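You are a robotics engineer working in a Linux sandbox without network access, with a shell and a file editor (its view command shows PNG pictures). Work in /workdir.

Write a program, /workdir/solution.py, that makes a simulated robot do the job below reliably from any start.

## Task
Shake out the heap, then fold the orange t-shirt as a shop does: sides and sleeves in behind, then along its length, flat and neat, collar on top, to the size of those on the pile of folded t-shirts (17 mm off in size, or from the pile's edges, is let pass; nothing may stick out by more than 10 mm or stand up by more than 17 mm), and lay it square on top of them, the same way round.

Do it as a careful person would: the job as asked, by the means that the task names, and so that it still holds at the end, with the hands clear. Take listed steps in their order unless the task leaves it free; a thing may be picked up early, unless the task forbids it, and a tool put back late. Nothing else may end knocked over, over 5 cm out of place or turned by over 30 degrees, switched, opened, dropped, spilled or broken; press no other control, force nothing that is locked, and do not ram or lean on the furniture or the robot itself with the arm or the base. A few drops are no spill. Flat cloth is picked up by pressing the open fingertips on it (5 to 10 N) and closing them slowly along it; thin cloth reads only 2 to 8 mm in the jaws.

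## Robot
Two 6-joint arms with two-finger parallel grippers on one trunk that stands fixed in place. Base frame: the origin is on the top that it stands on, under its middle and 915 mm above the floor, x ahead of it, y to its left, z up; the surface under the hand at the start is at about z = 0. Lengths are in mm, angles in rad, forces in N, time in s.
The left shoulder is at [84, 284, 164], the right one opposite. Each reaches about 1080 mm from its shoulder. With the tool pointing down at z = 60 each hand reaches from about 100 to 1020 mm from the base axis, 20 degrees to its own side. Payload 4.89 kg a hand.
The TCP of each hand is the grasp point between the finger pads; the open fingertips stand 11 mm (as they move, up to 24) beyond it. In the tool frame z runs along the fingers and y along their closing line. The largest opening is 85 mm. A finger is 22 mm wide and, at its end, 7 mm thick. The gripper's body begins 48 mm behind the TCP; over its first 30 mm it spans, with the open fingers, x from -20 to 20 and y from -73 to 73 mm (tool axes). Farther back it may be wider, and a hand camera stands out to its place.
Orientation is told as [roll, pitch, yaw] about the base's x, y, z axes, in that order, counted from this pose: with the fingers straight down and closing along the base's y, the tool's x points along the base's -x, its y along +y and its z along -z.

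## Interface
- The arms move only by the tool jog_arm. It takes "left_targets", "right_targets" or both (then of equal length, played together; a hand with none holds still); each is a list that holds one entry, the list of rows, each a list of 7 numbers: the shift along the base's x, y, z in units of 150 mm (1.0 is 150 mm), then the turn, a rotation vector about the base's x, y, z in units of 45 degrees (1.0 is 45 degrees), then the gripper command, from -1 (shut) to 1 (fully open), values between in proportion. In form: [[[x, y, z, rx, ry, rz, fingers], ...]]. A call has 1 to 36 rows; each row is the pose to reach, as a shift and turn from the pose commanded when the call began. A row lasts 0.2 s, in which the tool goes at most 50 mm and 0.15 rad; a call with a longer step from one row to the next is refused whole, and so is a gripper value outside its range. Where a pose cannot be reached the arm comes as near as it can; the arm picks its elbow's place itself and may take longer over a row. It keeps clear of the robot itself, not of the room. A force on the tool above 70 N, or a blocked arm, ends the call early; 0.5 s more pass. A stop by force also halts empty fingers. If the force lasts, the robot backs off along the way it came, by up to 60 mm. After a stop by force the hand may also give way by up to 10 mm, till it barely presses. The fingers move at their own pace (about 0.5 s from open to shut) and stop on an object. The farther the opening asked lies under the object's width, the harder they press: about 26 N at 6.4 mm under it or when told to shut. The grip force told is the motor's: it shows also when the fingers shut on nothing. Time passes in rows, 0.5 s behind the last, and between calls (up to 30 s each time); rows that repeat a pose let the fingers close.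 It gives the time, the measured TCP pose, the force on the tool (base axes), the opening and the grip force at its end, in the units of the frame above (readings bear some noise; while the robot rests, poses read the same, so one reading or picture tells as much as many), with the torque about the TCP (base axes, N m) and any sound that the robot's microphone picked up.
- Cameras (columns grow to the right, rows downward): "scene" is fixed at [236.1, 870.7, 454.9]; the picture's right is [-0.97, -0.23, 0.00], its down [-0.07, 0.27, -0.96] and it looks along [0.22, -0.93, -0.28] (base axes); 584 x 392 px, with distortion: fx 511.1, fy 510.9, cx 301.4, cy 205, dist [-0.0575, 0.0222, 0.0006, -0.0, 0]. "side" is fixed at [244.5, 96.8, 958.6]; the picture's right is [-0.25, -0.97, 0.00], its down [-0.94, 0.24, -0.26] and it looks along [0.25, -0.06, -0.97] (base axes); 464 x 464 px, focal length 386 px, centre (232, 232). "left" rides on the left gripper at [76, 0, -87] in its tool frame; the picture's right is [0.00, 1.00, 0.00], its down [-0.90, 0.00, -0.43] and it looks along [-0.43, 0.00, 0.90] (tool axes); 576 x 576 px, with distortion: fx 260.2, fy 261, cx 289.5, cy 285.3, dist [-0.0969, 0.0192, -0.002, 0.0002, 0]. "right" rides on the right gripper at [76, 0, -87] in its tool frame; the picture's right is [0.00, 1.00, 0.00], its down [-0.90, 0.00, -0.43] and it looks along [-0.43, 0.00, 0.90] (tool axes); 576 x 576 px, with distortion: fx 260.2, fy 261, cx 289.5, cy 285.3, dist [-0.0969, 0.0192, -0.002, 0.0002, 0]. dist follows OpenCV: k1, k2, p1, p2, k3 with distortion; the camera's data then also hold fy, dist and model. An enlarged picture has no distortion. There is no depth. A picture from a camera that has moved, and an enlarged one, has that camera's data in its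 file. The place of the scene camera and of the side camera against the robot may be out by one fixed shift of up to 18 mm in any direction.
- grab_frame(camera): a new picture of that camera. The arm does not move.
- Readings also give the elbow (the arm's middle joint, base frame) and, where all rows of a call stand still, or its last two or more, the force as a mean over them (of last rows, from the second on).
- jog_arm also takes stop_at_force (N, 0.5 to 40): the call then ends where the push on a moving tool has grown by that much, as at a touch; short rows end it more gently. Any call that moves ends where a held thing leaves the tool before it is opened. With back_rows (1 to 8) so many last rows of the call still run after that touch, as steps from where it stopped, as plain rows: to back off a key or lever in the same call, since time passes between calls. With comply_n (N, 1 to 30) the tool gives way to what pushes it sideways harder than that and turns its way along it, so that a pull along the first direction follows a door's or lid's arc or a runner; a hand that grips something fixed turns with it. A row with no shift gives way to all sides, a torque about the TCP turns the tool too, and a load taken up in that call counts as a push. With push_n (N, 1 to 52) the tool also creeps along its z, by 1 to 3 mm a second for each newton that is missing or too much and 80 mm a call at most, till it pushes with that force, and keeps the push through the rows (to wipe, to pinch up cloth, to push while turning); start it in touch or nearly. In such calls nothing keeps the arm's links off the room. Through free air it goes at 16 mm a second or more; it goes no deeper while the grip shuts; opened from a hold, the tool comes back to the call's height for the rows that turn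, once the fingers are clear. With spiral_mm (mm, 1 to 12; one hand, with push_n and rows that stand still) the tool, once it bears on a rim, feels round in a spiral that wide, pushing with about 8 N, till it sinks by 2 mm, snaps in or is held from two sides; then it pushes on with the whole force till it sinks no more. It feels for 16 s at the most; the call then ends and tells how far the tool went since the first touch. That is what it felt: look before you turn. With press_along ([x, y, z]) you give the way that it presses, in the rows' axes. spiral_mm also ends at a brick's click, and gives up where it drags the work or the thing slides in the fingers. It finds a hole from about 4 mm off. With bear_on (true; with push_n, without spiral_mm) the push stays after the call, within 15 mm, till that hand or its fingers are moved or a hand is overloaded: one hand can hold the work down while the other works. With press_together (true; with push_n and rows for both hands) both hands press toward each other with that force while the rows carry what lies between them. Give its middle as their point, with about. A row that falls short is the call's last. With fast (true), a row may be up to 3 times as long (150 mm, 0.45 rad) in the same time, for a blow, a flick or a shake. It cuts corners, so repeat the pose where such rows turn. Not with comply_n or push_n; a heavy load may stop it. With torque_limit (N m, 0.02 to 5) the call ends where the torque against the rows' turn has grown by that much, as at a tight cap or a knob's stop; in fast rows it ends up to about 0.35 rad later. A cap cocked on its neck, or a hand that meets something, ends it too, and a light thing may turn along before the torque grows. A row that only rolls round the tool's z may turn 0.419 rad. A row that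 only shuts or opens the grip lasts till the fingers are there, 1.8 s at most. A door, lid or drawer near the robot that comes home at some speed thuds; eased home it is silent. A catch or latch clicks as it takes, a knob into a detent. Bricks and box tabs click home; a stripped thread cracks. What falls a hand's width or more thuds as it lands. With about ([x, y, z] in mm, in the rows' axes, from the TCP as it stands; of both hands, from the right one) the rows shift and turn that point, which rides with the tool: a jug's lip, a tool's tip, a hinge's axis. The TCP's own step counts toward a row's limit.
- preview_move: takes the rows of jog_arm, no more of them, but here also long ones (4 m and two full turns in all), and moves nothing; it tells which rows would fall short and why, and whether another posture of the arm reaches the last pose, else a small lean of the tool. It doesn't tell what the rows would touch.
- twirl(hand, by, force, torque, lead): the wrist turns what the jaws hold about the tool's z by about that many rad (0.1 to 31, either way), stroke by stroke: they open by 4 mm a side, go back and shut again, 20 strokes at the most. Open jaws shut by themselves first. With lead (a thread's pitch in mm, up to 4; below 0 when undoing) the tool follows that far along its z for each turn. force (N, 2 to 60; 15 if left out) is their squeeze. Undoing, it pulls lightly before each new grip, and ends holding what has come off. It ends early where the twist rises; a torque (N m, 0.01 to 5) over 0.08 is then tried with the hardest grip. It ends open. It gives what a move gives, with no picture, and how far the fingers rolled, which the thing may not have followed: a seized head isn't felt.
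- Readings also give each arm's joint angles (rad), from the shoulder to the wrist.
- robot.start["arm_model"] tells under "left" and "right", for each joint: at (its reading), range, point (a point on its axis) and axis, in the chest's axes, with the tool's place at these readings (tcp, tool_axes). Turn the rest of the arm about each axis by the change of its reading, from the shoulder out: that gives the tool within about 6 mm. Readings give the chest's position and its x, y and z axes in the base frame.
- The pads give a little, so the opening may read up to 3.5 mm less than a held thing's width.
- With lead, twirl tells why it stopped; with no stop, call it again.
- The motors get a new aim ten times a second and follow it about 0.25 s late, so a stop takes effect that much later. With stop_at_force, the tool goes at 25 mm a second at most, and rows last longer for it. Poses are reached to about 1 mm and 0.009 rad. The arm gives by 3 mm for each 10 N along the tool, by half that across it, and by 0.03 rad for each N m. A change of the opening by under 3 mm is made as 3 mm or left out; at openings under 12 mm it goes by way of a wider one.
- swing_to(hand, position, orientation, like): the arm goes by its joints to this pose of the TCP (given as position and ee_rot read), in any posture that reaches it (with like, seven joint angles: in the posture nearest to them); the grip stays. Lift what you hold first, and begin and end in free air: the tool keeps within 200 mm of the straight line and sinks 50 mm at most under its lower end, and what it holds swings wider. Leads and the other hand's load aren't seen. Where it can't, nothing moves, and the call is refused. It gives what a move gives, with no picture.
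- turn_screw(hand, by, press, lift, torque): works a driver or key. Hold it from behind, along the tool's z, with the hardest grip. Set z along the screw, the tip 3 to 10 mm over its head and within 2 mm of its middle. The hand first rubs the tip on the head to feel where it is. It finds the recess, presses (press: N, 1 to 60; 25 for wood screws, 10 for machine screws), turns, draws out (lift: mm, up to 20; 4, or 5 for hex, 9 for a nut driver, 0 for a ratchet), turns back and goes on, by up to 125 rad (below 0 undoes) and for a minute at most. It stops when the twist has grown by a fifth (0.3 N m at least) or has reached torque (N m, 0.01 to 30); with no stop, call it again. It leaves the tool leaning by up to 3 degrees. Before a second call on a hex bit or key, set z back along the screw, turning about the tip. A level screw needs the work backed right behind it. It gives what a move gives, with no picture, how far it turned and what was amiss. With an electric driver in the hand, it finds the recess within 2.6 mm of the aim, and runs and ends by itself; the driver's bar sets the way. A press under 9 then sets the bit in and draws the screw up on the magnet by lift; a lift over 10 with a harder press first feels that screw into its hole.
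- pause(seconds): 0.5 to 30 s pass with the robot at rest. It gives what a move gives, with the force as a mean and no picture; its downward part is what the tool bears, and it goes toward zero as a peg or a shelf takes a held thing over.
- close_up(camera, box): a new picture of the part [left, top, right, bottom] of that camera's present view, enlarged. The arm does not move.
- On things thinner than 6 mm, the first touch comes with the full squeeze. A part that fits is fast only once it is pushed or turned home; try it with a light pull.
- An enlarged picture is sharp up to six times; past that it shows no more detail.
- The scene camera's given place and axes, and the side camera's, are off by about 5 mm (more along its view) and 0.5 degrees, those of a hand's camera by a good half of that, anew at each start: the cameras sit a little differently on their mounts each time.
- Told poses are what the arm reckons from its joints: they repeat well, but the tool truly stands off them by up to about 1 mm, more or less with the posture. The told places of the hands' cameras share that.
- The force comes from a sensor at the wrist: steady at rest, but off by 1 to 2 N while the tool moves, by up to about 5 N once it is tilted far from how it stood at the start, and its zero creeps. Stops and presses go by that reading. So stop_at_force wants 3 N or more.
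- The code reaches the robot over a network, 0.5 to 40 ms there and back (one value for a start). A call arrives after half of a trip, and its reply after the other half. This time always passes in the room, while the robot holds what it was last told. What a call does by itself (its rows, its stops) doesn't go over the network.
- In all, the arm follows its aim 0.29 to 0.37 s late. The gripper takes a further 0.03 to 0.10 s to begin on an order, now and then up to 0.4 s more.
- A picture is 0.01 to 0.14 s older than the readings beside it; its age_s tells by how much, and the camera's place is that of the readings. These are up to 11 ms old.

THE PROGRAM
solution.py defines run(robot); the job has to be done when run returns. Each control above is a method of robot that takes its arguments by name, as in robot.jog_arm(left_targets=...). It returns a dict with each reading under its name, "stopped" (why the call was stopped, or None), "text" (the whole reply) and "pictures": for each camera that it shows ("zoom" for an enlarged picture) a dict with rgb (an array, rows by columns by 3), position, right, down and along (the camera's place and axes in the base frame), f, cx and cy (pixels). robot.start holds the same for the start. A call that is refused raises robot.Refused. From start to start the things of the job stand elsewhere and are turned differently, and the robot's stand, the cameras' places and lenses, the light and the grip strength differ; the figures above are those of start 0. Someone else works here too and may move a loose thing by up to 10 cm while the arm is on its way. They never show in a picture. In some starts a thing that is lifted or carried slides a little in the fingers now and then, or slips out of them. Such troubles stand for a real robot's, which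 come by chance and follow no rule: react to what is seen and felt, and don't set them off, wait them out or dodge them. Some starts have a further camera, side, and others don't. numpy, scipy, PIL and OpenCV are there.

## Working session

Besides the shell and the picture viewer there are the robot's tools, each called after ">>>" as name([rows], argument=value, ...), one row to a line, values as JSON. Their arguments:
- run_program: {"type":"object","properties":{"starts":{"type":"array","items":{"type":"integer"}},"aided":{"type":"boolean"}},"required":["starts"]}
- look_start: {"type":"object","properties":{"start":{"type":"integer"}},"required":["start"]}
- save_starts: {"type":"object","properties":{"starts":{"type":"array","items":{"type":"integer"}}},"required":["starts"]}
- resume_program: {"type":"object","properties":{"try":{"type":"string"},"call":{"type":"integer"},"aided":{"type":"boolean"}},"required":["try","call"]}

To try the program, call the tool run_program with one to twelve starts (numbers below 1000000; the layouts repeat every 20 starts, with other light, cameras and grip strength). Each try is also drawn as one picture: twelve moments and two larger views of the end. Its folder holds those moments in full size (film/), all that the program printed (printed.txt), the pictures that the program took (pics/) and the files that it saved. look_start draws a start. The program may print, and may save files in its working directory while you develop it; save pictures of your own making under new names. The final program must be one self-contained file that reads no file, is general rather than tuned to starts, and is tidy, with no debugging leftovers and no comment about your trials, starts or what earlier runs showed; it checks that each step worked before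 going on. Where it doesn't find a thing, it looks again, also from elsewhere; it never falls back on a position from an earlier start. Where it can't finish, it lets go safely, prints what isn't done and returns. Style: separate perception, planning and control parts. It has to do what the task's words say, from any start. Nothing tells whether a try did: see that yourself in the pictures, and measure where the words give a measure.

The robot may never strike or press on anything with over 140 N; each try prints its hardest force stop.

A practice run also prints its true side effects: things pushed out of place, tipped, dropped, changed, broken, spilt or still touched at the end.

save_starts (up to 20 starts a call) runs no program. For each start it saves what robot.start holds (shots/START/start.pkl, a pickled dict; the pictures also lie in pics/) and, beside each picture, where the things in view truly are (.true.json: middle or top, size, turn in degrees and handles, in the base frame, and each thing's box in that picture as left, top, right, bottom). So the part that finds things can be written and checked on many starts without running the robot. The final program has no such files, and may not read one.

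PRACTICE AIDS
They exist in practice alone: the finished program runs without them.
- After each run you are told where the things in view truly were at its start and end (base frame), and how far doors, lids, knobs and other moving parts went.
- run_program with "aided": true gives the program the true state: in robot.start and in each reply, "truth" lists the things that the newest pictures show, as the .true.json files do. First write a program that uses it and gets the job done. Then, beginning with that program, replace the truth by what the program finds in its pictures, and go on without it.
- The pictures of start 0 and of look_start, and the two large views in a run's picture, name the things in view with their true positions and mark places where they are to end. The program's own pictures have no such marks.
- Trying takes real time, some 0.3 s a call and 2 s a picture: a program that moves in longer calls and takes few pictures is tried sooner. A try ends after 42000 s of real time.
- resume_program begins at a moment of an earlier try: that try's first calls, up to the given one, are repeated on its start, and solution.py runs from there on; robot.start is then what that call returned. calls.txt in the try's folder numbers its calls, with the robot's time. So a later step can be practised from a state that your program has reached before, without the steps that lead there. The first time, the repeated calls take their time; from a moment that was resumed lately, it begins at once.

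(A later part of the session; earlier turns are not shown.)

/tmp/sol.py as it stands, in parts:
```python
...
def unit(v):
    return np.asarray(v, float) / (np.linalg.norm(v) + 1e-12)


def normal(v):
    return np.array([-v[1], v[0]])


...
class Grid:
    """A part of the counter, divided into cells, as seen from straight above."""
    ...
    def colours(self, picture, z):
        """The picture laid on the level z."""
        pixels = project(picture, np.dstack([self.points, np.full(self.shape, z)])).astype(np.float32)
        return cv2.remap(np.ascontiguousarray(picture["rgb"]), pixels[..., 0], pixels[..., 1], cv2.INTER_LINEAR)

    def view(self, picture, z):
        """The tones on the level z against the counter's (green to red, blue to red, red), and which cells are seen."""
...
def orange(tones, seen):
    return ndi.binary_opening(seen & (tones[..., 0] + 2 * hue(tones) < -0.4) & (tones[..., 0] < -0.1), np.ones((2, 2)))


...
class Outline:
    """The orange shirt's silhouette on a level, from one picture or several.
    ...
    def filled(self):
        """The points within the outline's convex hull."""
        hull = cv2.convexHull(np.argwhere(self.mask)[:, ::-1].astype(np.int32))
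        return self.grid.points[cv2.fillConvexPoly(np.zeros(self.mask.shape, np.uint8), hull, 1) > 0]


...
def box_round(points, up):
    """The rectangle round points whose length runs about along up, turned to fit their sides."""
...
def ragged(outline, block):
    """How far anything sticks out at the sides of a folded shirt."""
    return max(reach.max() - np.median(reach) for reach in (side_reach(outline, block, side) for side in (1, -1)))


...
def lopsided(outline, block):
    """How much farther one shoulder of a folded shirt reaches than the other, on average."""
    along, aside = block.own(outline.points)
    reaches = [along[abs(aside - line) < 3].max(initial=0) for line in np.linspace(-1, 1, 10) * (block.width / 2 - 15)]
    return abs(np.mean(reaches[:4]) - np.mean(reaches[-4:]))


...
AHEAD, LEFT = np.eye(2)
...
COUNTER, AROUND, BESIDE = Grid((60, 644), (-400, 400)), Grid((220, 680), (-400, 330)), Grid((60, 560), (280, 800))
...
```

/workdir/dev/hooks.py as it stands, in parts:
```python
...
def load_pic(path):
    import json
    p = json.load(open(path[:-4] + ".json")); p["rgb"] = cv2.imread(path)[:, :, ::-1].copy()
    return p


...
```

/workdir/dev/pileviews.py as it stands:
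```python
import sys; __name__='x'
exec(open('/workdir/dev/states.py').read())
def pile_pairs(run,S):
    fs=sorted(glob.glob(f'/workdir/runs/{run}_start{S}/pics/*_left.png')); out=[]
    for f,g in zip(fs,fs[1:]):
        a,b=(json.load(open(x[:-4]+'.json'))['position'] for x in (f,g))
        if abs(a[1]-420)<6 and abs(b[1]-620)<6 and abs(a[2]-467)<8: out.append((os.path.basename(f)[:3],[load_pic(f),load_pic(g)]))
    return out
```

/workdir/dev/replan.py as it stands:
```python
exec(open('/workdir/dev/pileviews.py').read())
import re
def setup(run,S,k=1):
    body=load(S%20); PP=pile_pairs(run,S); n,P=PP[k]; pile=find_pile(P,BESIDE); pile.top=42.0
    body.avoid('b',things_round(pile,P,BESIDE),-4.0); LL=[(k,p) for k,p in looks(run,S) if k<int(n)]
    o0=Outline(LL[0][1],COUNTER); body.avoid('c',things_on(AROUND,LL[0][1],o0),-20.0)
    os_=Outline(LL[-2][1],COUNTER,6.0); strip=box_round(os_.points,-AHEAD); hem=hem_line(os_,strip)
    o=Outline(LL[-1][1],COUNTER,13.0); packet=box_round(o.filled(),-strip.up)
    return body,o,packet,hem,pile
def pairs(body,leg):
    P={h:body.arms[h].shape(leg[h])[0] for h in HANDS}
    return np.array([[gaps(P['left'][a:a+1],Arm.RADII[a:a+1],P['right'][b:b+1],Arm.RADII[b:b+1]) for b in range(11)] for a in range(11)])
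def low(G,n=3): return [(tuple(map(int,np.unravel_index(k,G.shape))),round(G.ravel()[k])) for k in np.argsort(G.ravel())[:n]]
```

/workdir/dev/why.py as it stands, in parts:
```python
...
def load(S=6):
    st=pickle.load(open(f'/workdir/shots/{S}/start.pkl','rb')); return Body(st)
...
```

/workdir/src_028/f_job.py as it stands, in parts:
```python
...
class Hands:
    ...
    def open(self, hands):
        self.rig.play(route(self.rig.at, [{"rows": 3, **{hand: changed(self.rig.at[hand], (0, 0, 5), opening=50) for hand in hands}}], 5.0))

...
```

View /workdir/runs/029_start108/film.png

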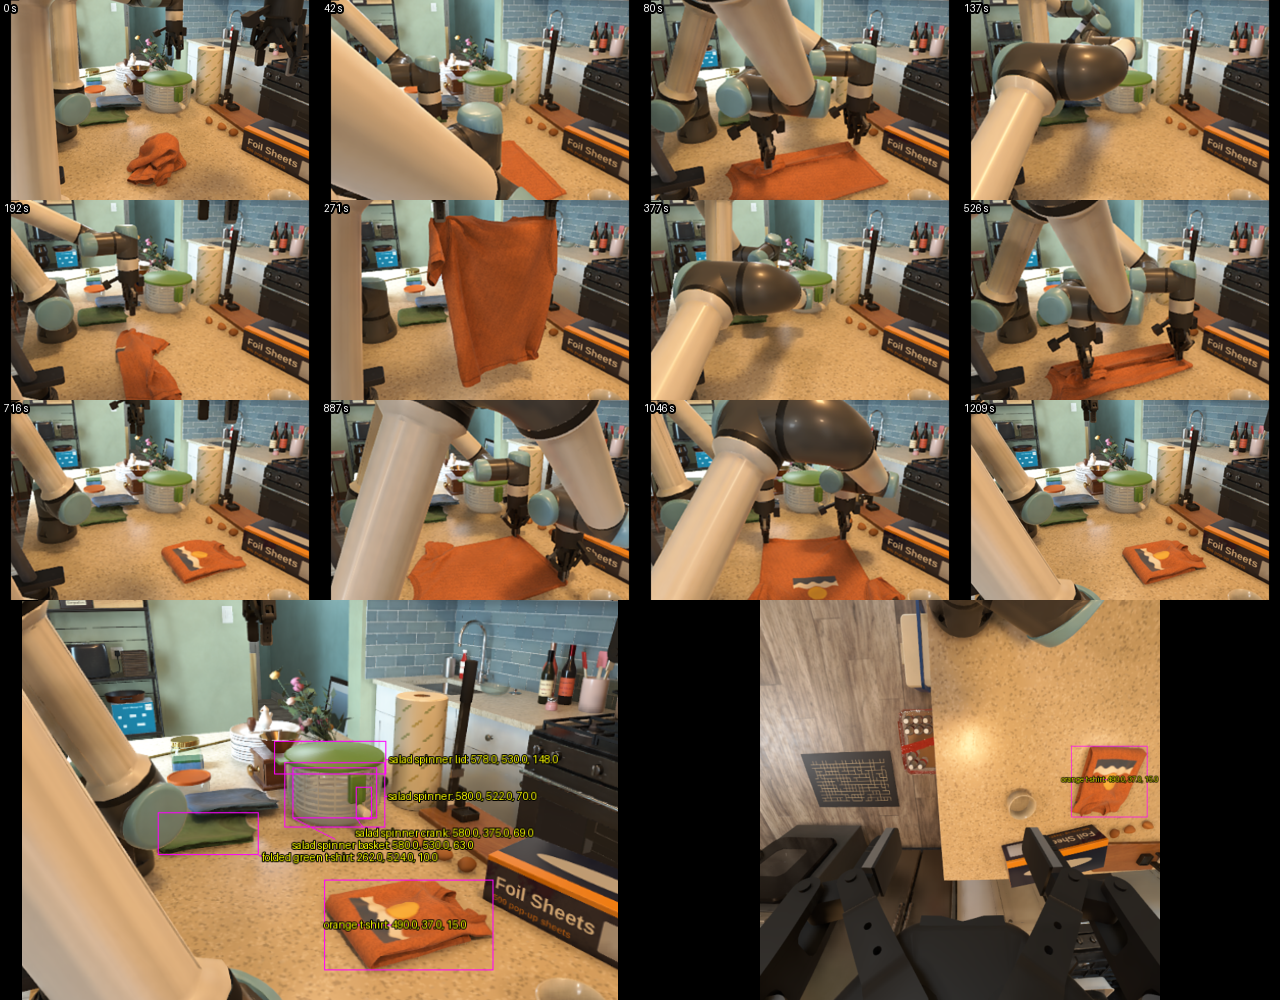

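```bash
cd /workdir && python3 dev/laids.py 029 85 86 87 90 91 93 108; cat runs/029_start89/printed.txt runs/029_start92/printed.txt | head; tail -2 runs/029_start89/calls.txt runs/029_start92/calls.txt
```

```text
s85 135 188x225 r6 d11 4deg o[-8, -5, -11, 25] pile [297. 495.] -9 188 228
s85 314 178x225 r4 d13 -0deg o[-3, -1, -4, 1] pile [314. 494.] -8 186 227
s86 205 213x210 r7 d31 -2deg o[-10, -5, 13, 18] pile [267. 507.] 2 188 228
s86 461 186x223 r7 d16 -4deg o[0, -8, 3, 3] pile [269. 507.] 1 188 229
s87 361 180x224 r4 d11 -0deg o[-3, -4, -3, -3] pile [304. 506.] 5 188 229
s90 100 181x225 r8 d28 1deg o[7, -13, -10, 12] pile [306. 505.] 5 187 229
s90 188 190x225 r9 d24 -4deg o[-4, -1, 8, 7] pile [306. 505.] 4 188 229
s90 650 179x222 r4 d13 -2deg o[-3, -9, 0, 0] pile [307. 508.] 4 189 231
s90 931 180x222 r12 d31 2deg o[-2, -2, -16, 21] pile [317. 507.] 3 186 227
s91 222 194x226 r6 d17 -3deg o[-1, -1, 15, 1] pile [289. 506.] -8 186 226
s91 349 185x234 r4 d12 -2deg o[-1, 10, 13, -5] pile [301. 506.] -12 186 228
s91 517 193x229 r2 d19 1deg o[-2, 1, 6, 3] pile [302. 508.] -12 187 229
s93 226 198x215 r8 d22 7deg o[-11, -4, 23, 5] pile [298. 525.] -16 188 230
s93 497 185x225 r2 d15 4deg o[0, -7, 1, 3] pile [307. 526.] -17 189 230
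s108 118 173x214 r9 d25 -5deg o[-16, -6, -16, 15] pile [362. 623.] -5 186 236
s108 291 180x219 r3 d11 -2deg o[-15, -8, -10, 14] pile [359. 625.] -5 186 237
tail: option used in invalid context -- 2
```

View /tmp/m.png

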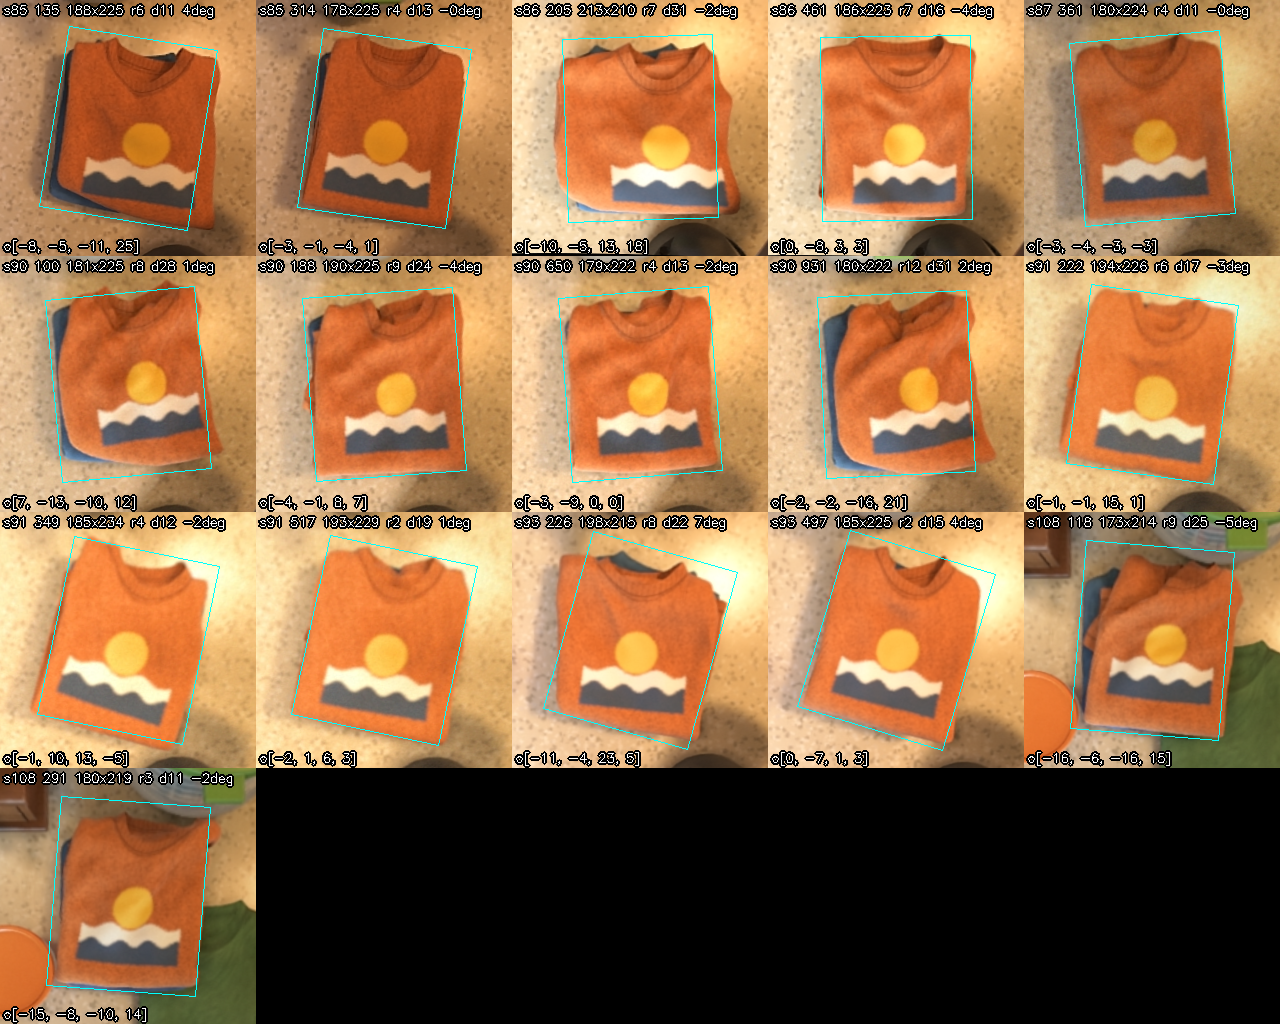

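```bash
cd /workdir && sed -n 1,200p dev/states.py | head -60; cat dev/carrystat.py; cat dev/feas.py; ls runs/029_start90/pics/*.png | xargs -n1 basename | sed 's/.png//;s/_left/L/;s/_right/R/;s/_zoom/Z/' | tr '\n' ' '; ls runs/029_start90/film; tail -n 3 runs/029_start89/calls.txt;  tail -n 3 runs/029_start92/calls.txt; cat runs/029_start89/printed.txt runs/029_start92/printed.txt
```

```text
# replan on the looks of earlier runs: states.py run start...
import sys,glob,json,os
exec(open('/tmp/sol.py').read()); exec(open('/workdir/dev/why.py').read())
def load_pic(path):
    p = json.load(open(path[:-4] + ".json")); p["rgb"] = cv2.imread(path)[:, :, ::-1].copy(); return p
def looks(run,S):
    for f in sorted(glob.glob(f'/workdir/runs/{run}_start{S}/pics/*_left.png')):
        n=int(os.path.basename(f)[:3]); g=f.replace(f'{n:03d}_left',f'{n+1:03d}_right')
        if os.path.exists(g):
            a,b=load_pic(f),load_pic(g)
            if a['position'][2]>540 and b['position'][2]>540: yield n,[a,b]
if __name__=='__main__':
  for S in map(int,sys.argv[2:]):
    body=load(S%20); out=[]
    for n,P in looks(sys.argv[1],S):
        o=Outline(P,COUNTER)
        if o.area<88000 and o.area>45000 and n>90: continue
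        lay=read_lay(o) if o.area>45000 else None
        if lay is None or lay.matched<=550: out.append('-'); continue
        p=next(body.safe(flattening_relays(o,lay)),None)
        out.append(f"m{lay.matched:.0f}:"+("NONE" if p is None else f"h{p.hang:.0f},{np.degrees(p.spin):.0f},{'x' if abs(p.drag[0])>.7 else '+y' if p.drag[1]>0 else '-y'},r{body.room(p):.0f}"))
    print(S,*out,flush=True)
exec(open('/workdir/dev/replan.py').read())
import multiprocessing as mp
def one(job):
    run,S=job; out=[]
    PP=pile_pairs(run,S); AL=list(looks(run,S)); o0=Outline(AL[0][1],COUNTER); T=things_on(AROUND,AL[0][1],o0); prev=None
    for n,P in PP:
        p=find_pile(P,BESIDE)
        if p is not None: prev=(n,P,p); continue
        if prev is None: continue
        n0,P0,pile=prev; prev=None; pile.top=42.; oth=orange_things(P0,BESIDE,62)
        try: ol=Outline(P,BESIDE,54,0.0,oth,0.5)
        except Setback: continue
        body=load(S%20); body.avoid('b',things_round(pile,P0,BESIDE),-4.0); body.avoid('c',T,-20.0)
        LL=[(k,q) for k,q in AL if k<int(n0)]; extra=len([k for k,q in AL if int(n0)<k<int(n)])
        os_=Outline(LL[-2][1],COUNTER,6.0); strip=box_round(os_.points,-AHEAD); hem=hem_line(os_,strip)
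        o=Outline(LL[-1][1],COUNTER,13.0); packet=box_round(o.filled(),-strip.up)
        plan=next(body.safe(carries(o,packet,hem,pile,body)),None)
        b=box_round(ol.filled(),pile.up); al,asd=b.own(ol.points)
        drops=[al.max()-al[s*asd>np.median(side_reach(ol,b,s))-12].max() for s in (1,-1)]
        R=turn(heading(pile.up)); e=plan.path[-1]
        at={h:g.pose(0) for h,g in plan.grips.items()}; lag=[]
        for legs,step in [(s,plan.STEP) for s in plan.stages()]+[(plan.release(),45.)]:
            path=route(at,legs,step); lag.append(round(body.rooms(path,1).min())); at={h:path[h][-1] for h in HANDS}
        out.append(f"{S} {n} x{extra} bite {[round(g.opening-12) for g in plan.grips.values()]} sl {plan.grips['left'].slants[1]} on {(plan.pile.middle-pile.middle)@pile.up:.0f} leanL {(e['left'][4:6]@R).round(1)} R {(e['right'][4:6]@R).round(1)} yaw {np.degrees(plan.grips['left'].yaw):.0f} pk {packet.width:.0f}x{packet.length:.0f} laid {b.width:.0f}x{b.length:.0f} drop {np.round(drops).astype(int)} lag {lag}")
    return out
jobs=[(run,int(d.split('start')[1])) for run in ('026','028') for d in sorted(glob.glob(f'/workdir/runs/{run}_start*'))]
for j in jobs[int(sys.argv[1])::2]:
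    for l in one(j): print(l,flush=True)
exec(open('/workdir/dev/pileviews.py').read())
n,P=pile_pairs('017',28)[0]; T8=things_round(find_pile(P,BESIDE),P,BESIDE)
n,P=pile_pairs('016',0)[0]; T=np.vstack([T8,things_round(find_pile(P,BESIDE),P,BESIDE)])[::2]
def true_pile(S):
    K={3:(285,518,-84),12:(303,535,-83),14:(259,518,-82),19:(294,524,-115)}
    if S in K: return Block(np.array(K[S][:2],float),turn(np.radians(K[S][2]+90))[:,0],189,229,42)
    for cam in ('side','scene','left'):
        try: b=[o for o in json.load(open(f'/workdir/shots/{S%20}/pics/000_{cam}.true.json'))['things'] if 'blue' in o['name']]
        except FileNotFoundError: continue
        if b: return Block(np.array(b[0]['centre'][:2]),turn(np.radians(b[0]['yaw']+90))[:,0],189,229,42)
class Box:
    def __init__(s,b): s.b=b
    def depth(s,P):
        al,asd=s.b.own(np.asarray(P,float)); return np.minimum(s.b.length/2-16-al,s.b.width/2-abs(asd))
    rim=Outline.rim
def feas(S,mid=(470,45),hem=570):
    body=load(S%20); body.avoid('x',T,-4.0); pile=true_pile(S)
    if pile is None: return None
    packet=Block(np.array(mid,float),AHEAD,188,222); p=next(body.safe(carries(Box(packet),packet,np.array([hem,45.]),pile,body)),None)
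    if p is None: p=next(next(carries(Box(packet),packet,np.array([hem,45.]),pile,body)))
    return body,pile,p
000L 000R 000_scene 000_side 002L 004L 012L 013R 024L 037L 038R 052L 053R 068L 069R 082L 083R 1001L 1003L 100L 101R 115L 116R 129L 130R 141L 142R 155L 156R 166L 167R 169L 171L 181L 182R 188L 190L 195L 196R 198L 200L 212L 213R 223L 234R 246L 247R 257L 268L 269R 284L 285R 299L 300R 314L 315R 325L 326R 339L 340R 349L 361L 362R 374L 375R 387L 388R 399L 400R 412L 413R 425L 426R 437L 438R 450L 451R 462L 463R 475L 476R 486L 487R 497L 498R 509L 510R 514L 515R 525L 537L 538R 552L 553R 566L 567R 581L 582R 593L 594R 604L 605R 617L 618R 629L 630R 632L 634L 643L 644R 650L 652L 654L 655Z 657L 658Z 660L 661Z 687L 688Z 690L 691Z 693L 694Z 702L 703Z 705L 706Z 708L 709Z 711L 713L 717L 718R 720L 722L 734L 735R 745L 755R 767L 768R 780L 781R 791L 792R 801L 802R 814L 815R 819L 820R 829L 843L 844R 858L 859R 872L 873R 887L 888R 900L 901R 911L 912R 914L 916L 925L 926R 931L 933L 935L 936Z 938L 939Z 941L 942Z 972L 973Z 975L 976Z 978L 979Z 992L 993Z 995L 996Z 998L 999Z 00_0s.png
01_41s.png
02_95s.png
03_142s.png
04_200s.png
05_327s.png
06_451s.png
07_689s.png
08_812s.png
09_951s.png
10_1177s.png
11_1365s.png
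174 229.7 s grab_frame
175 231.1 s jog_arm
176 232.4 s jog_arm
234 303.8 s grab_frame
235 305.9 s jog_arm
236 307.3 s jog_arm
```

View /workdir/runs/029_start90/film.png

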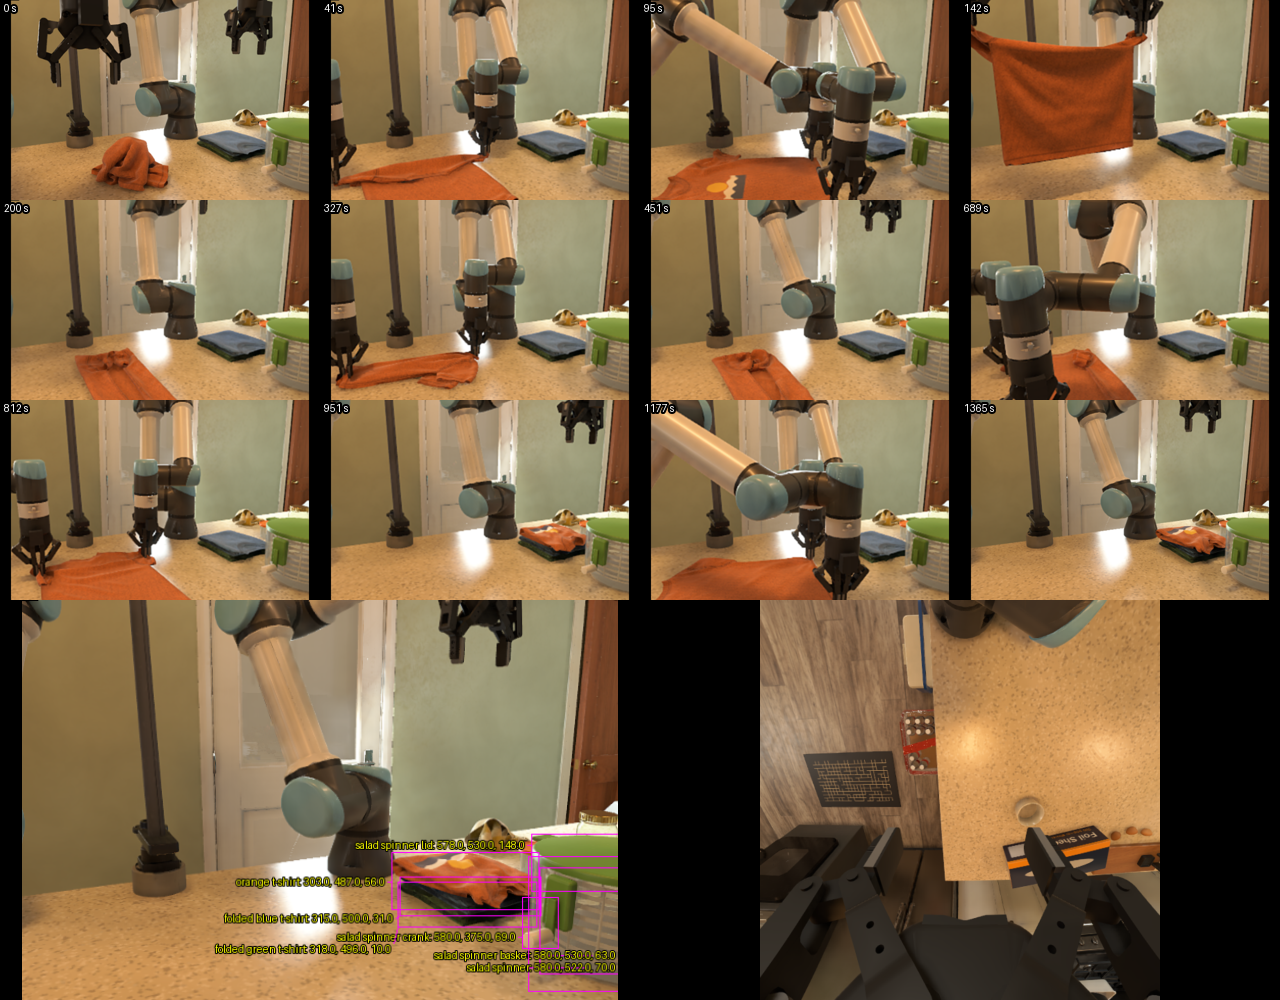

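```bash
cd /workdir && cat > dev/carrypics.py <<'EOF'
# for each carry of an unaided run: packet, both hands' pictures at the first stage, laid: carrypics.py RUN start...
import sys; A=sys.argv[1:]
exec(open('/workdir/dev/pileviews.py').read())
def put(im,t,y):
    cv2.putText(im,t,(3,y),0,0.42,(0,0,0),3); cv2.putText(im,t,(3,y),0,0.42,(255,255,255),1)
def allpics(run,S):
    fs=glob.glob(f'/workdir/runs/{run}_start{S}/pics/*_left.png')+glob.glob(f'/workdir/runs/{run}_start{S}/pics/*_right.png')
    return sorted((int(os.path.basename(f).split('_')[0]),f,np.array(json.load(open(f[:-4]+'.json'))['position'])) for f in fs)
rows=[]
for S in map(int,A[1:]):
    L=allpics(A[0],S); pile=None
    for i in range(2,len(L)-3):
        (n,f,p),(m,g,q)=L[i],L[i+1]
        if not('left' in f and 'right' in g and m==n+1 and p[2]<400 and q[2]<400): continue
        a,b=L[i+2],L[i+3]
        laid=abs(a[2][1]-420)<6 and abs(b[2][1]-620)<6
        k=max(j for j in range(i-1) if L[j][2][2]>540 and L[j+1][2][2]>540 and 'left' in L[j][1])
        P=[load_pic(L[k][1]),load_pic(L[k+1][1])]; o=Outline(P,COUNTER,13.0); pk=box_round(o.filled(),AHEAD)
        im0=Grid(*(pk.middle[:,None]+[-150,150]),1.25).colours(P[0],13)[:,:,::-1].copy(); put(im0,f's{S} {n} {pk.width:.0f}x{pk.length:.0f} lop{lopsided(o,pk):.0f}',14)
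        ims=[im0]+[cv2.resize(cv2.imread(x),(240,240),interpolation=cv2.INTER_AREA) for x in (f,g)]
        if laid:
            Q=[load_pic(a[1]),load_pic(b[1])]; 
            try:
                ol=Outline(Q,BESIDE,54,0.0,np.False_,0.5); bl=box_round(ol.filled(),AHEAD); im=Grid(*(bl.middle[:,None]+[-150,150]),1.25).colours(Q[1],50)[:,:,::-1].copy(); put(im,f'lop{lopsided(ol,bl):.0f} r{ragged(ol,bl):.0f}',14)
            except Setback: im=0*im0
        else: im=0*im0
        rows.append(np.hstack(ims+[im]))
if len(rows)%2: rows.append(0*rows[0])
cv2.imwrite('/tmp/m.png',np.vstack([np.hstack(rows[i:i+2]) for i in range(0,len(rows),2)])); print(len(rows))
EOF
python3 dev/carrypics.py 029 90 85 86 95 87
```

```text
10
```

View /tmp/m.png

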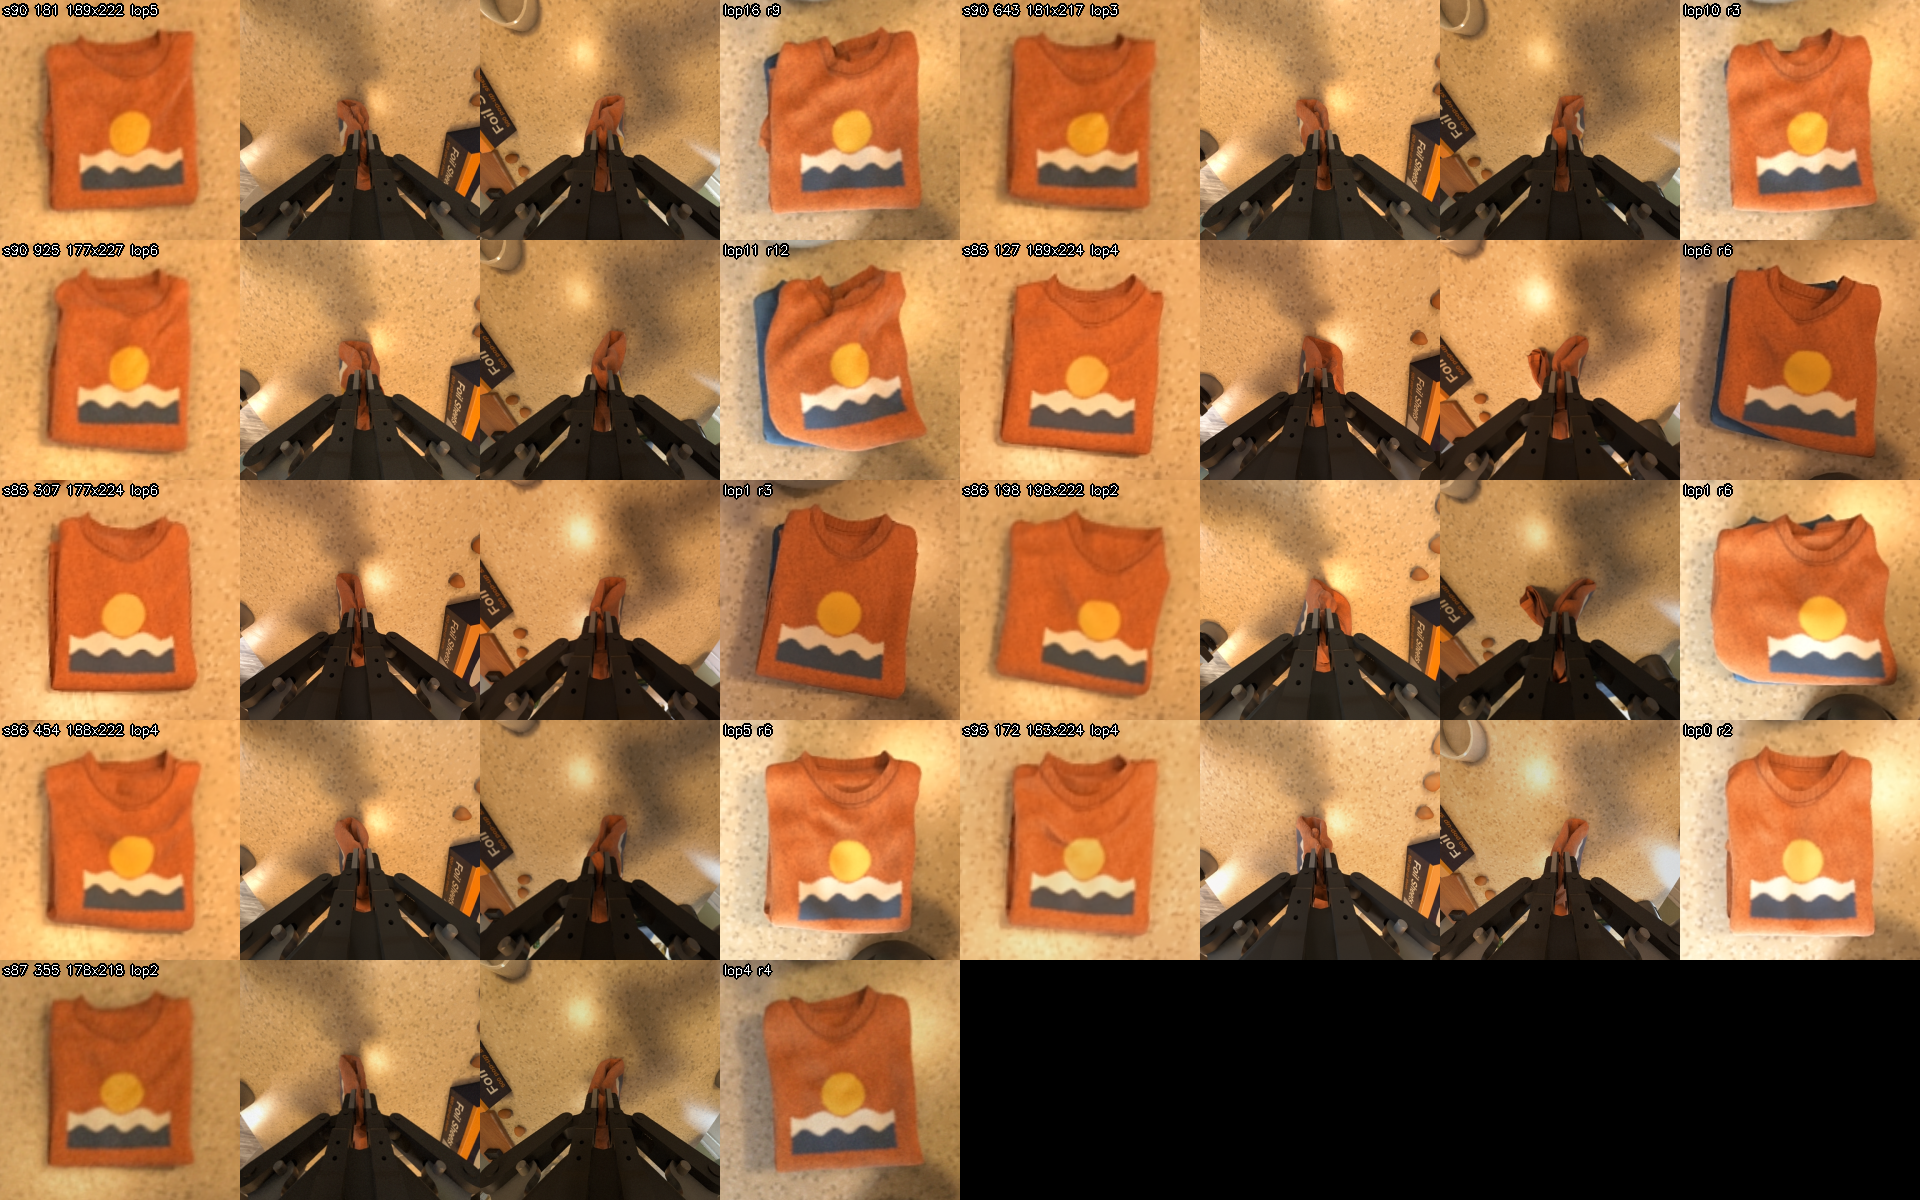

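```bash
cd /workdir && sed -i 's/\[:3\]/.split("_")[0]/' dev/states.py dev/pileviews.py && sed -i 's/fs=sorted(glob.glob(f.\/workdir\/runs\/{run}_start{S}\/pics\/\*_left.png.)); out/fs=sorted(glob.glob(f"\/workdir\/runs\/{run}_start{S}\/pics\/*_left.png"),key=lambda f:int(os.path.basename(f).split("_")[0])); out/' dev/pileviews.py && grep -n "fs=" dev/pileviews.py; cat dev/replan.py | head -20; sed -i "s/for run in ('026','028')/for run in sys.argv[2:]/; s/ drop {np.round/ lop {lopsided(ol,b):.0f} o{overhangs(ol,pile).round().astype(int)} pile {pile.middle.round()} {np.degrees(heading(pile.up)):.0f} drop {np.round/" dev/carrystat.py; (timeout 500 python3 dev/carrystat.py 0 029 028 026 > /tmp/c0.txt 2>&1 & timeout 500 python3 dev/carrystat.py 1 029 028 026 > /tmp/c1.txt 2>&1; wait); cat /tmp/c0.txt /tmp/c1.txt | sed 's/ lag.*//; s/  */ /g' | sort -n
```

```text
4:    fs=sorted(glob.glob(f"/workdir/runs/{run}_start{S}/pics/*_left.png"),key=lambda f:int(os.path.basename(f).split("_")[0])); out=[]
exec(open('/workdir/dev/pileviews.py').read())
import re
def setup(run,S,k=1):
    body=load(S%20); PP=pile_pairs(run,S); n,P=PP[k]; pile=find_pile(P,BESIDE); pile.top=42.0
    body.avoid('b',things_round(pile,P,BESIDE),-4.0); LL=[(k,p) for k,p in looks(run,S) if k<int(n)]
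    o0=Outline(LL[0][1],COUNTER); body.avoid('c',things_on(AROUND,LL[0][1],o0),-20.0)
    os_=Outline(LL[-2][1],COUNTER,6.0); strip=box_round(os_.points,-AHEAD); hem=hem_line(os_,strip)
    o=Outline(LL[-1][1],COUNTER,13.0); packet=box_round(o.filled(),-strip.up)
    return body,o,packet,hem,pile
def pairs(body,leg):
    P={h:body.arms[h].shape(leg[h])[0] for h in HANDS}
    return np.array([[gaps(P['left'][a:a+1],Arm.RADII[a:a+1],P['right'][b:b+1],Arm.RADII[b:b+1]) for b in range(11)] for a in range(11)])
def low(G,n=3): return [(tuple(map(int,np.unravel_index(k,G.shape))),round(G.ravel()[k])) for k in np.argsort(G.ravel())[:n]]
60 116 x0 bite [53, 59] sl 0.22 on 0 leanL [0. 0.] R [-0.1 0.2] yaw -96 pk 189x230 laid 190x226 lop 8 o[-4 0 6 -1] pile [298. 515.] 5 drop [12 13]
61 158 x0 bite [44, 46] sl 0.22 on 0 leanL [0. 0.] R [0.7 0.8] yaw -93 pk 205x229 laid 233x218 lop 1 o[-4 -8 26 30] pile [306. 580.] 24 drop [73 29]
61 483 x0 bite [58, 56] sl 0.22 on 0 leanL [-0.2 0.2] R [0.7 0.8] yaw -90 pk 196x228 laid 194x225 lop 3 o[-4 1 4 13] pile [309. 580.] 24 drop [ 2 19]
61 701 x0 bite [62, 46] sl 0.22 on 0 leanL [-0.2 0.2] R [0.7 0.8] yaw -90 pk 186x232 laid 189x225 lop 1 o[-10 -2 5 -1] pile [305. 581.] 26 drop [10 10]
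61 915 x0 bite [59, 50] sl 0.22 on 0 leanL [-0.4 0.4] R [0.7 0.8] yaw -92 pk 186x225 laid 190x221 lop 6 o[-11 1 4 3] pile [302. 579.] 23 drop [ 4 13]
62 116 x0 bite [41, 51] sl 0.22 on 5 leanL [0.1 0.3] R [-0.4 0.1] yaw -89 pk 176x215 laid 176x224 lop 2 o[ 1 -6 -8 -1] pile [277. 520.] -19 drop [15 10]
63 121 x0 bite [45, 57] sl 0.22 on 0 leanL [0. 0.] R [-0.1 0.2] yaw -90 pk 184x224 laid 182x218 lop 8 o[-6 -4 -2 3] pile [289. 517.] 6 drop [16 8]
64 327 x0 bite [46, 58] sl 0.22 on 0 leanL [ 0.1 -0. ] R [-0.3 0.2] yaw -85 pk 185x226 laid 185x224 lop 5 o[ 2 -7 0 1] pile [288. 533.] -13 drop [10 13]
65 242 x0 bite [46, 44] sl 0.22 on 0 leanL [ 0.1 -0.4] R [-0.2 0.1] yaw -93 pk 176x223 laid 174x219 lop 1 o[-4 -5 -3 -6] pile [302. 505.] -10 drop [13 8]
65 587 x0 bite [58, 63] sl 0.22 on 0 leanL [0.3 0.1] R [-0.3 0.1] yaw -93 pk 175x228 laid 177x229 lop 6 o[ 1 -4 0 -7] pile [303. 502.] -10 drop [11 13]
66 179 x0 bite [61, 67] sl 0.22 on 5 leanL [-0.1 0.1] R [-0.2 0.2] yaw -95 pk 178x232 laid 179x230 lop 16 o[ 0 1 2 -1] pile [275. 507.] 1 drop [42 11]
67 181 x0 bite [48, 67] sl 0.22 on 0 leanL [0. 0.] R [-0.1 0.2] yaw -89 pk 181x224 laid 182x218 lop 5 o[-6 -6 -8 6] pile [308. 505.] 4 drop [15 2]
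68 178 x0 bite [70, 73] sl 0.22 on 0 leanL [-0.2 0.2] R [0.1 0.8] yaw -90 pk 173x226 laid 167x216 lop 0 o[-15 -5 -12 8] pile [362. 621.] -5 drop [10 9]
69 119 x0 bite [56, 61] sl 0.22 on 0 leanL [0. 0.] R [-0.2 0.2] yaw -91 pk 182x222 laid 185x232 lop 2 o[-5 8 -1 2] pile [287. 512.] -4 drop [14 15]
69 395 x0 bite [46, 48] sl 0.22 on 0 leanL [ 0.1 -0.1] R [-0.2 0.2] yaw -94 pk 180x219 laid 180x224 lop 4 o[-7 5 -4 5] pile [294. 512.] -5 drop [ 6 14]
70 388 x0 bite [55, 56] sl 0.22 on 0 leanL [0. 0.] R [-0.1 0.2] yaw -86 pk 180x227 laid 179x213 lop 9 o[-15 -5 -5 -2] pile [305. 497.] 4 drop [ 8 10]
70 920 x0 bite [51, 60] sl 0.22 on 0 leanL [0.1 0. ] R [-0.1 0.2] yaw -92 pk 182x221 laid 179x216 lop 4 o[-6 -5 7 -6] pile [310. 495.] 4 drop [10 6]
71 166 x0 bite [56, 54] sl 0.22 on 5 leanL [-0.1 -0.4] R [-0.3 0.1] yaw -95 pk 187x220 laid 189x222 lop 4 o[-4 -6 7 -1] pile [283. 499.] -9 drop [13 14]
72 118 x0 bite [43, 59] sl 0.22 on 0 leanL [0. 0.] R [-0. 0.3] yaw -86 pk 184x232 laid 189x228 lop 6 o[-4 0 -1 5] pile [305. 537.] 9 drop [28 9]
73 115 x0 bite [46, 46] sl 0.22 on 0 leanL [ 0.1 -0.2] R [-0.3 0.2] yaw -94 pk 180x218 laid 186x232 lop 4 o[-1 4 -1 -1] pile [293. 530.] -16 drop [15 15]
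74 190 x0 bite [52, 61] sl 0.22 on 5 leanL [-0.1 0.1] R [-0.2 0.3] yaw -94 pk 188x224 laid 187x219 lop 5 o[ 3 -15 -4 8] pile [263. 520.] 9 drop [16 8]
75 195 x0 bite [51, 55] sl 0.22 on 0 leanL [0. 0.] R [-0.1 0.2] yaw -96 pk 183x225 laid 186x218 lop 16 o[-6 -6 -4 6] pile [306. 530.] -1 drop [40 4]
76 117 x0 bite [55, 67] sl 0.22 on 0 leanL [-0.1 0.1] R [0.1 0.4] yaw -96 pk 180x222 laid 181x205 lop 2 o[-19 -13 -10 11] pile [275. 535.] 23 drop [26 5]
76 263 x0 bite [59, 67] sl 0.22 on 0 leanL [-0.1 0.1] R [-0. 0.4] yaw -92 pk 176x224 laid 178x216 lop 7 o[-11 -5 -1 0] pile [275. 535.] 23 drop [19 1]
77 119 x0 bite [52, 57] sl 0.22 on 0 leanL [0. 0.] R [-0.1 0.3] yaw -94 pk 186x231 laid 185x226 lop 6 o[-1 -6 -2 3] pile [291. 527.] 12 drop [14 15]
78 123 x0 bite [60, 63] sl 0.22 on 0 leanL [-0.1 -0. ] R [-0.1 0.2] yaw -92 pk 201x231 laid 201x235 lop 2 o[-2 8 5 11] pile [288. 511.] 14 drop [20 12]
78 426 x0 bite [62, 67] sl 0.22 on 0 leanL [0. 0.] R [-0. 0.2] yaw -91 pk 189x234 laid 188x227 lop 5 o[-6 5 4 0] pile [303. 512.] 14 drop [11 24]
80 121 x0 bite [59, 63] sl 0.22 on 0 leanL [0. 0.] R [-0.1 0.2] yaw -92 pk 188x224 laid 191x230 lop 5 o[-2 -2 7 2] pile [299. 516.] 5 drop [10 16]
82 184 x0 bite [53, 61] sl 0.22 on 5 leanL [0. 0.3] R [-0.4 0.2] yaw -92 pk 172x224 laid 174x223 lop 7 o[ 2 -8 -5 -2] pile [277. 519.] -19 drop [15 9]
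83 176 x0 bite [45, 50] sl 0.22 on 0 leanL [0. 0.] R [-0.1 0.2] yaw -91 pk 190x223 laid 190x228 lop 3 o[-2 0 4 1] pile [286. 515.] 6 drop [12 11]
84 230 x0 bite [56, 53] sl 0.22 on 5 leanL [0. 0.] R [-0.3 0.2] yaw -94 pk 191x224 laid 190x227 lop 4 o[-2 -6 5 -3] pile [284. 535.] -11 drop [14 15]
85 135 x0 bite [47, 50] sl 0.22 on 0 leanL [ 0. -0.4] R [-0.3 0.1] yaw -95 pk 189x224 laid 188x225 lop 6 o[ -8 -5 -11 25] pile [297. 495.] -9 drop [ 8 13]
85 314 x0 bite [57, 53] sl 0.22 on 0 leanL [ 0.2 -0.3] R [-0.2 0.1] yaw -90 pk 177x224 laid 178x225 lop 1 o[-3 -1 -4 1] pile [314. 494.] -8 drop [13 14]
86 205 x0 bite [38, 48] sl 0.22 on 5 leanL [-0.1 -0. ] R [-0.2 0.2] yaw -96 pk 198x222 laid 213x210 lop 0 o[-10 -5 13 18] pile [267. 507.] 2 drop [19 44]
86 461 x0 bite [49, 56] sl 0.22 on 5 leanL [-0.1 0. ] R [-0.2 0.2] yaw -91 pk 188x222 laid 186x223 lop 6 o[ 0 -8 3 3] pile [269. 507.] 1 drop [21 10]
87 361 x0 bite [51, 51] sl 0.22 on 0 leanL [0. 0.] R [-0.1 0.2] yaw -89 pk 178x218 laid 180x224 lop 4 o[-3 -4 -3 -3] pile [304. 506.] 5 drop [ 9 13]
89 115 x0 bite [45, 60] sl 0.22 on 0 leanL [ 0. -0.1] R [-0.2 0.2] yaw -94 pk 194x225 laid 194x222 lop 9 o[-1 -3 0 10] pile [293. 511.] -5 drop [30 9]
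90 188 x0 bite [55, 67] sl 0.22 on 0 leanL [0. 0.] R [-0.1 0.2] yaw -88 pk 189x222 laid 190x225 lop 15 o[-4 -1 8 7] pile [306. 505.] 4 drop [44 4]
90 650 x0 bite [56, 60] sl 0.22 on 0 leanL [0. 0.] R [-0.1 0.2] yaw -92 pk 181x217 laid 179x222 lop 8 o[-3 -9 0 0] pile [307. 508.] 4 drop [18 9]
90 931 x0 bite [56, 67] sl 0.22 on 0 leanL [ 0.1 -0.1] R [-0.1 0.2] yaw -92 pk 177x227 laid 180x222 lop 11 o[ -2 -2 -16 21] pile [317. 507.] 3 drop [54 8]
91 222 x0 bite [59, 59] sl 0.22 on 2 leanL [ 0. -0.1] R [-0.3 0.1] yaw -88 pk 195x228 laid 194x226 lop 8 o[-1 -1 15 1] pile [289. 506.] -8 drop [21 12]
91 349 x0 bite [67, 67] sl 0.22 on 0 leanL [0.2 0.2] R [-0.3 0.1] yaw -90 pk 179x228 laid 185x234 lop 7 o[-1 10 13 -5] pile [301. 506.] -12 drop [ 7 17]
91 517 x0 bite [52, 58] sl 0.22 on 0 leanL [ 0.1 -0.3] R [-0.3 0.1] yaw -90 pk 192x224 laid 193x229 lop 4 o[-2 1 6 3] pile [302. 508.] -12 drop [20 19]
92 176 x0 bite [35, 51] sl 0.22 on 0 leanL [0. 0.] R [0. 0.3] yaw -90 pk 188x220 laid 188x224 lop 9 o[-8 -3 0 2] pile [303. 538.] 9 drop [36 5]
93 226 x0 bite [59, 61] sl 0.22 on 0 leanL [-0. -0.2] R [-0.3 0.1] yaw -89 pk 181x226 laid 198x215 lop 3 o[-11 -4 23 5] pile [298. 525.] -16 drop [ 9 35]
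93 497 x0 bite [56, 56] sl 0.22 on 0 leanL [-0. -0.4] R [-0.3 0.2] yaw -93 pk 185x223 laid 185x225 lop 1 o[ 0 -7 1 3] pile [307. 526.] -17 drop [12 19]
94 195 x0 bite [54, 56] sl 0.22 on 5 leanL [-0.1 0.1] R [-0.2 0.3] yaw -92 pk 182x221 laid 185x225 lop 2 o[ 3 -7 -3 2] pile [260. 518.] 8 drop [10 7]
95 179 x0 bite [47, 58] sl 0.22 on 0 leanL [0. 0.] R [-0.1 0.2] yaw -92 pk 183x224 laid 179x228 lop 0 o[-1 0 -4 -1] pile [306. 525.] -1 drop [20 14]
101 173 x0 bite [42, 48] sl 0.22 on 0 leanL [-0.3 0.3] R [0.7 0.8] yaw -90 pk 188x218 laid 190x220 lop 3 o[-9 -3 -1 13] pile [300. 583.] 24 drop [17 7]
101 337 x0 bite [55, 51] sl 0.22 on 0 leanL [0. 0.] R [0.6 0.8] yaw -90 pk 188x226 laid 194x225 lop 5 o[-1 -6 -2 17] pile [304. 583.] 24 drop [10 20]
101 464 x0 bite [47, 55] sl 0.22 on 0 leanL [-0.3 0.4] R [0.7 0.8] yaw -90 pk 181x222 laid 185x221 lop 0 o[-9 -3 1 6] pile [307. 579.] 23 drop [11 14]
108 118 x0 bite [63, 67] sl 0.22 on 0 leanL [-0.2 0.3] R [0.2 0.8] yaw -90 pk 177x230 laid 173x215 lop 12 o[-16 -6 -16 15] pile [362. 623.] -5 drop [42 8]
108 291 x0 bite [67, 73] sl 0.22 on 0 leanL [0. 0.] R [-0. 0.8] yaw -93 pk 180x223 laid 179x217 lop 4 o[-15 -8 -13 14] pile [359. 625.] -5 drop [25 0]
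```

```bash
cd /workdir && cat > dev/flaps.py <<'EOF'
# how far the cloth hangs out on the hem's side at the carry's first stage, against the laid result
import sys; A=sys.argv[1:]
exec(open('/workdir/dev/pileviews.py').read())
def put(im,t,y):
    cv2.putText(im,t,(2,y),0,0.4,(0,0,0),3); cv2.putText(im,t,(2,y),0,0.4,(255,255,255),1)
def allpics(run,S):
    fs=glob.glob(f'/workdir/runs/{run}_start{S}/pics/*_left.png')+glob.glob(f'/workdir/runs/{run}_start{S}/pics/*_right.png')
    return sorted((int(os.path.basename(f).split('_')[0]),f,np.array(json.load(open(f[:-4]+'.json'))['position'])) for f in fs)
tiles=[]
for run in A:
  for d in sorted(glob.glob(f'/workdir/runs/{run}_start*')):
    S=int(d.split('start')[1]); L=allpics(run,S)
    for i in range(2,len(L)-3):
        (n,f,p),(m,g,q)=L[i],L[i+1]
        if not('left' in f and 'right' in g and m==n+1 and 150<p[2]<300 and 150<q[2]<300): continue
        up=-normal(unit((p-q)[:2])); ext=[]; ims=[]
        for x in (f,g):
            P=load_pic(x); c=np.array(P['position']); G=Grid(*(c[:2,None]+[-130,130]))
            mask=orange(*G.view(P,100.0)); al=(G.points[mask]-c[:2])@up
            ext.append(round(np.percentile(al,99)) if len(al) else -1)
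            ims.append(cv2.resize(cv2.imread(x)[200:380,200:380],(105,105),interpolation=cv2.INTER_AREA))
        a,b=L[i+2],L[i+3]; res='back'
        if abs(a[2][1]-420)<6 and abs(b[2][1]-620)<6:
            Q=[load_pic(a[1]),load_pic(b[1])]
            try:
                ol=Outline(Q,BESIDE,54,0.0,np.False_,0.5); bl=box_round(ol.filled(),AHEAD); res=f'lop{lopsided(ol,bl):.0f} r{ragged(ol,bl):.0f}'
            except Setback: res='none'
        im=np.hstack(ims); put(im,f'{S}/{n} {ext}',11); put(im,res,100); tiles.append((max(ext),im))
tiles=[t for _,t in sorted(tiles,key=lambda t:-t[0])]
while len(tiles)%7: tiles.append(0*tiles[0])
cv2.imwrite('/tmp/m.png',np.vstack([np.hstack(tiles[i:i+7]) for i in range(0,len(tiles),7)])); print(len(tiles))
EOF
python3 dev/flaps.py 026 028 029
```

```text
56
```

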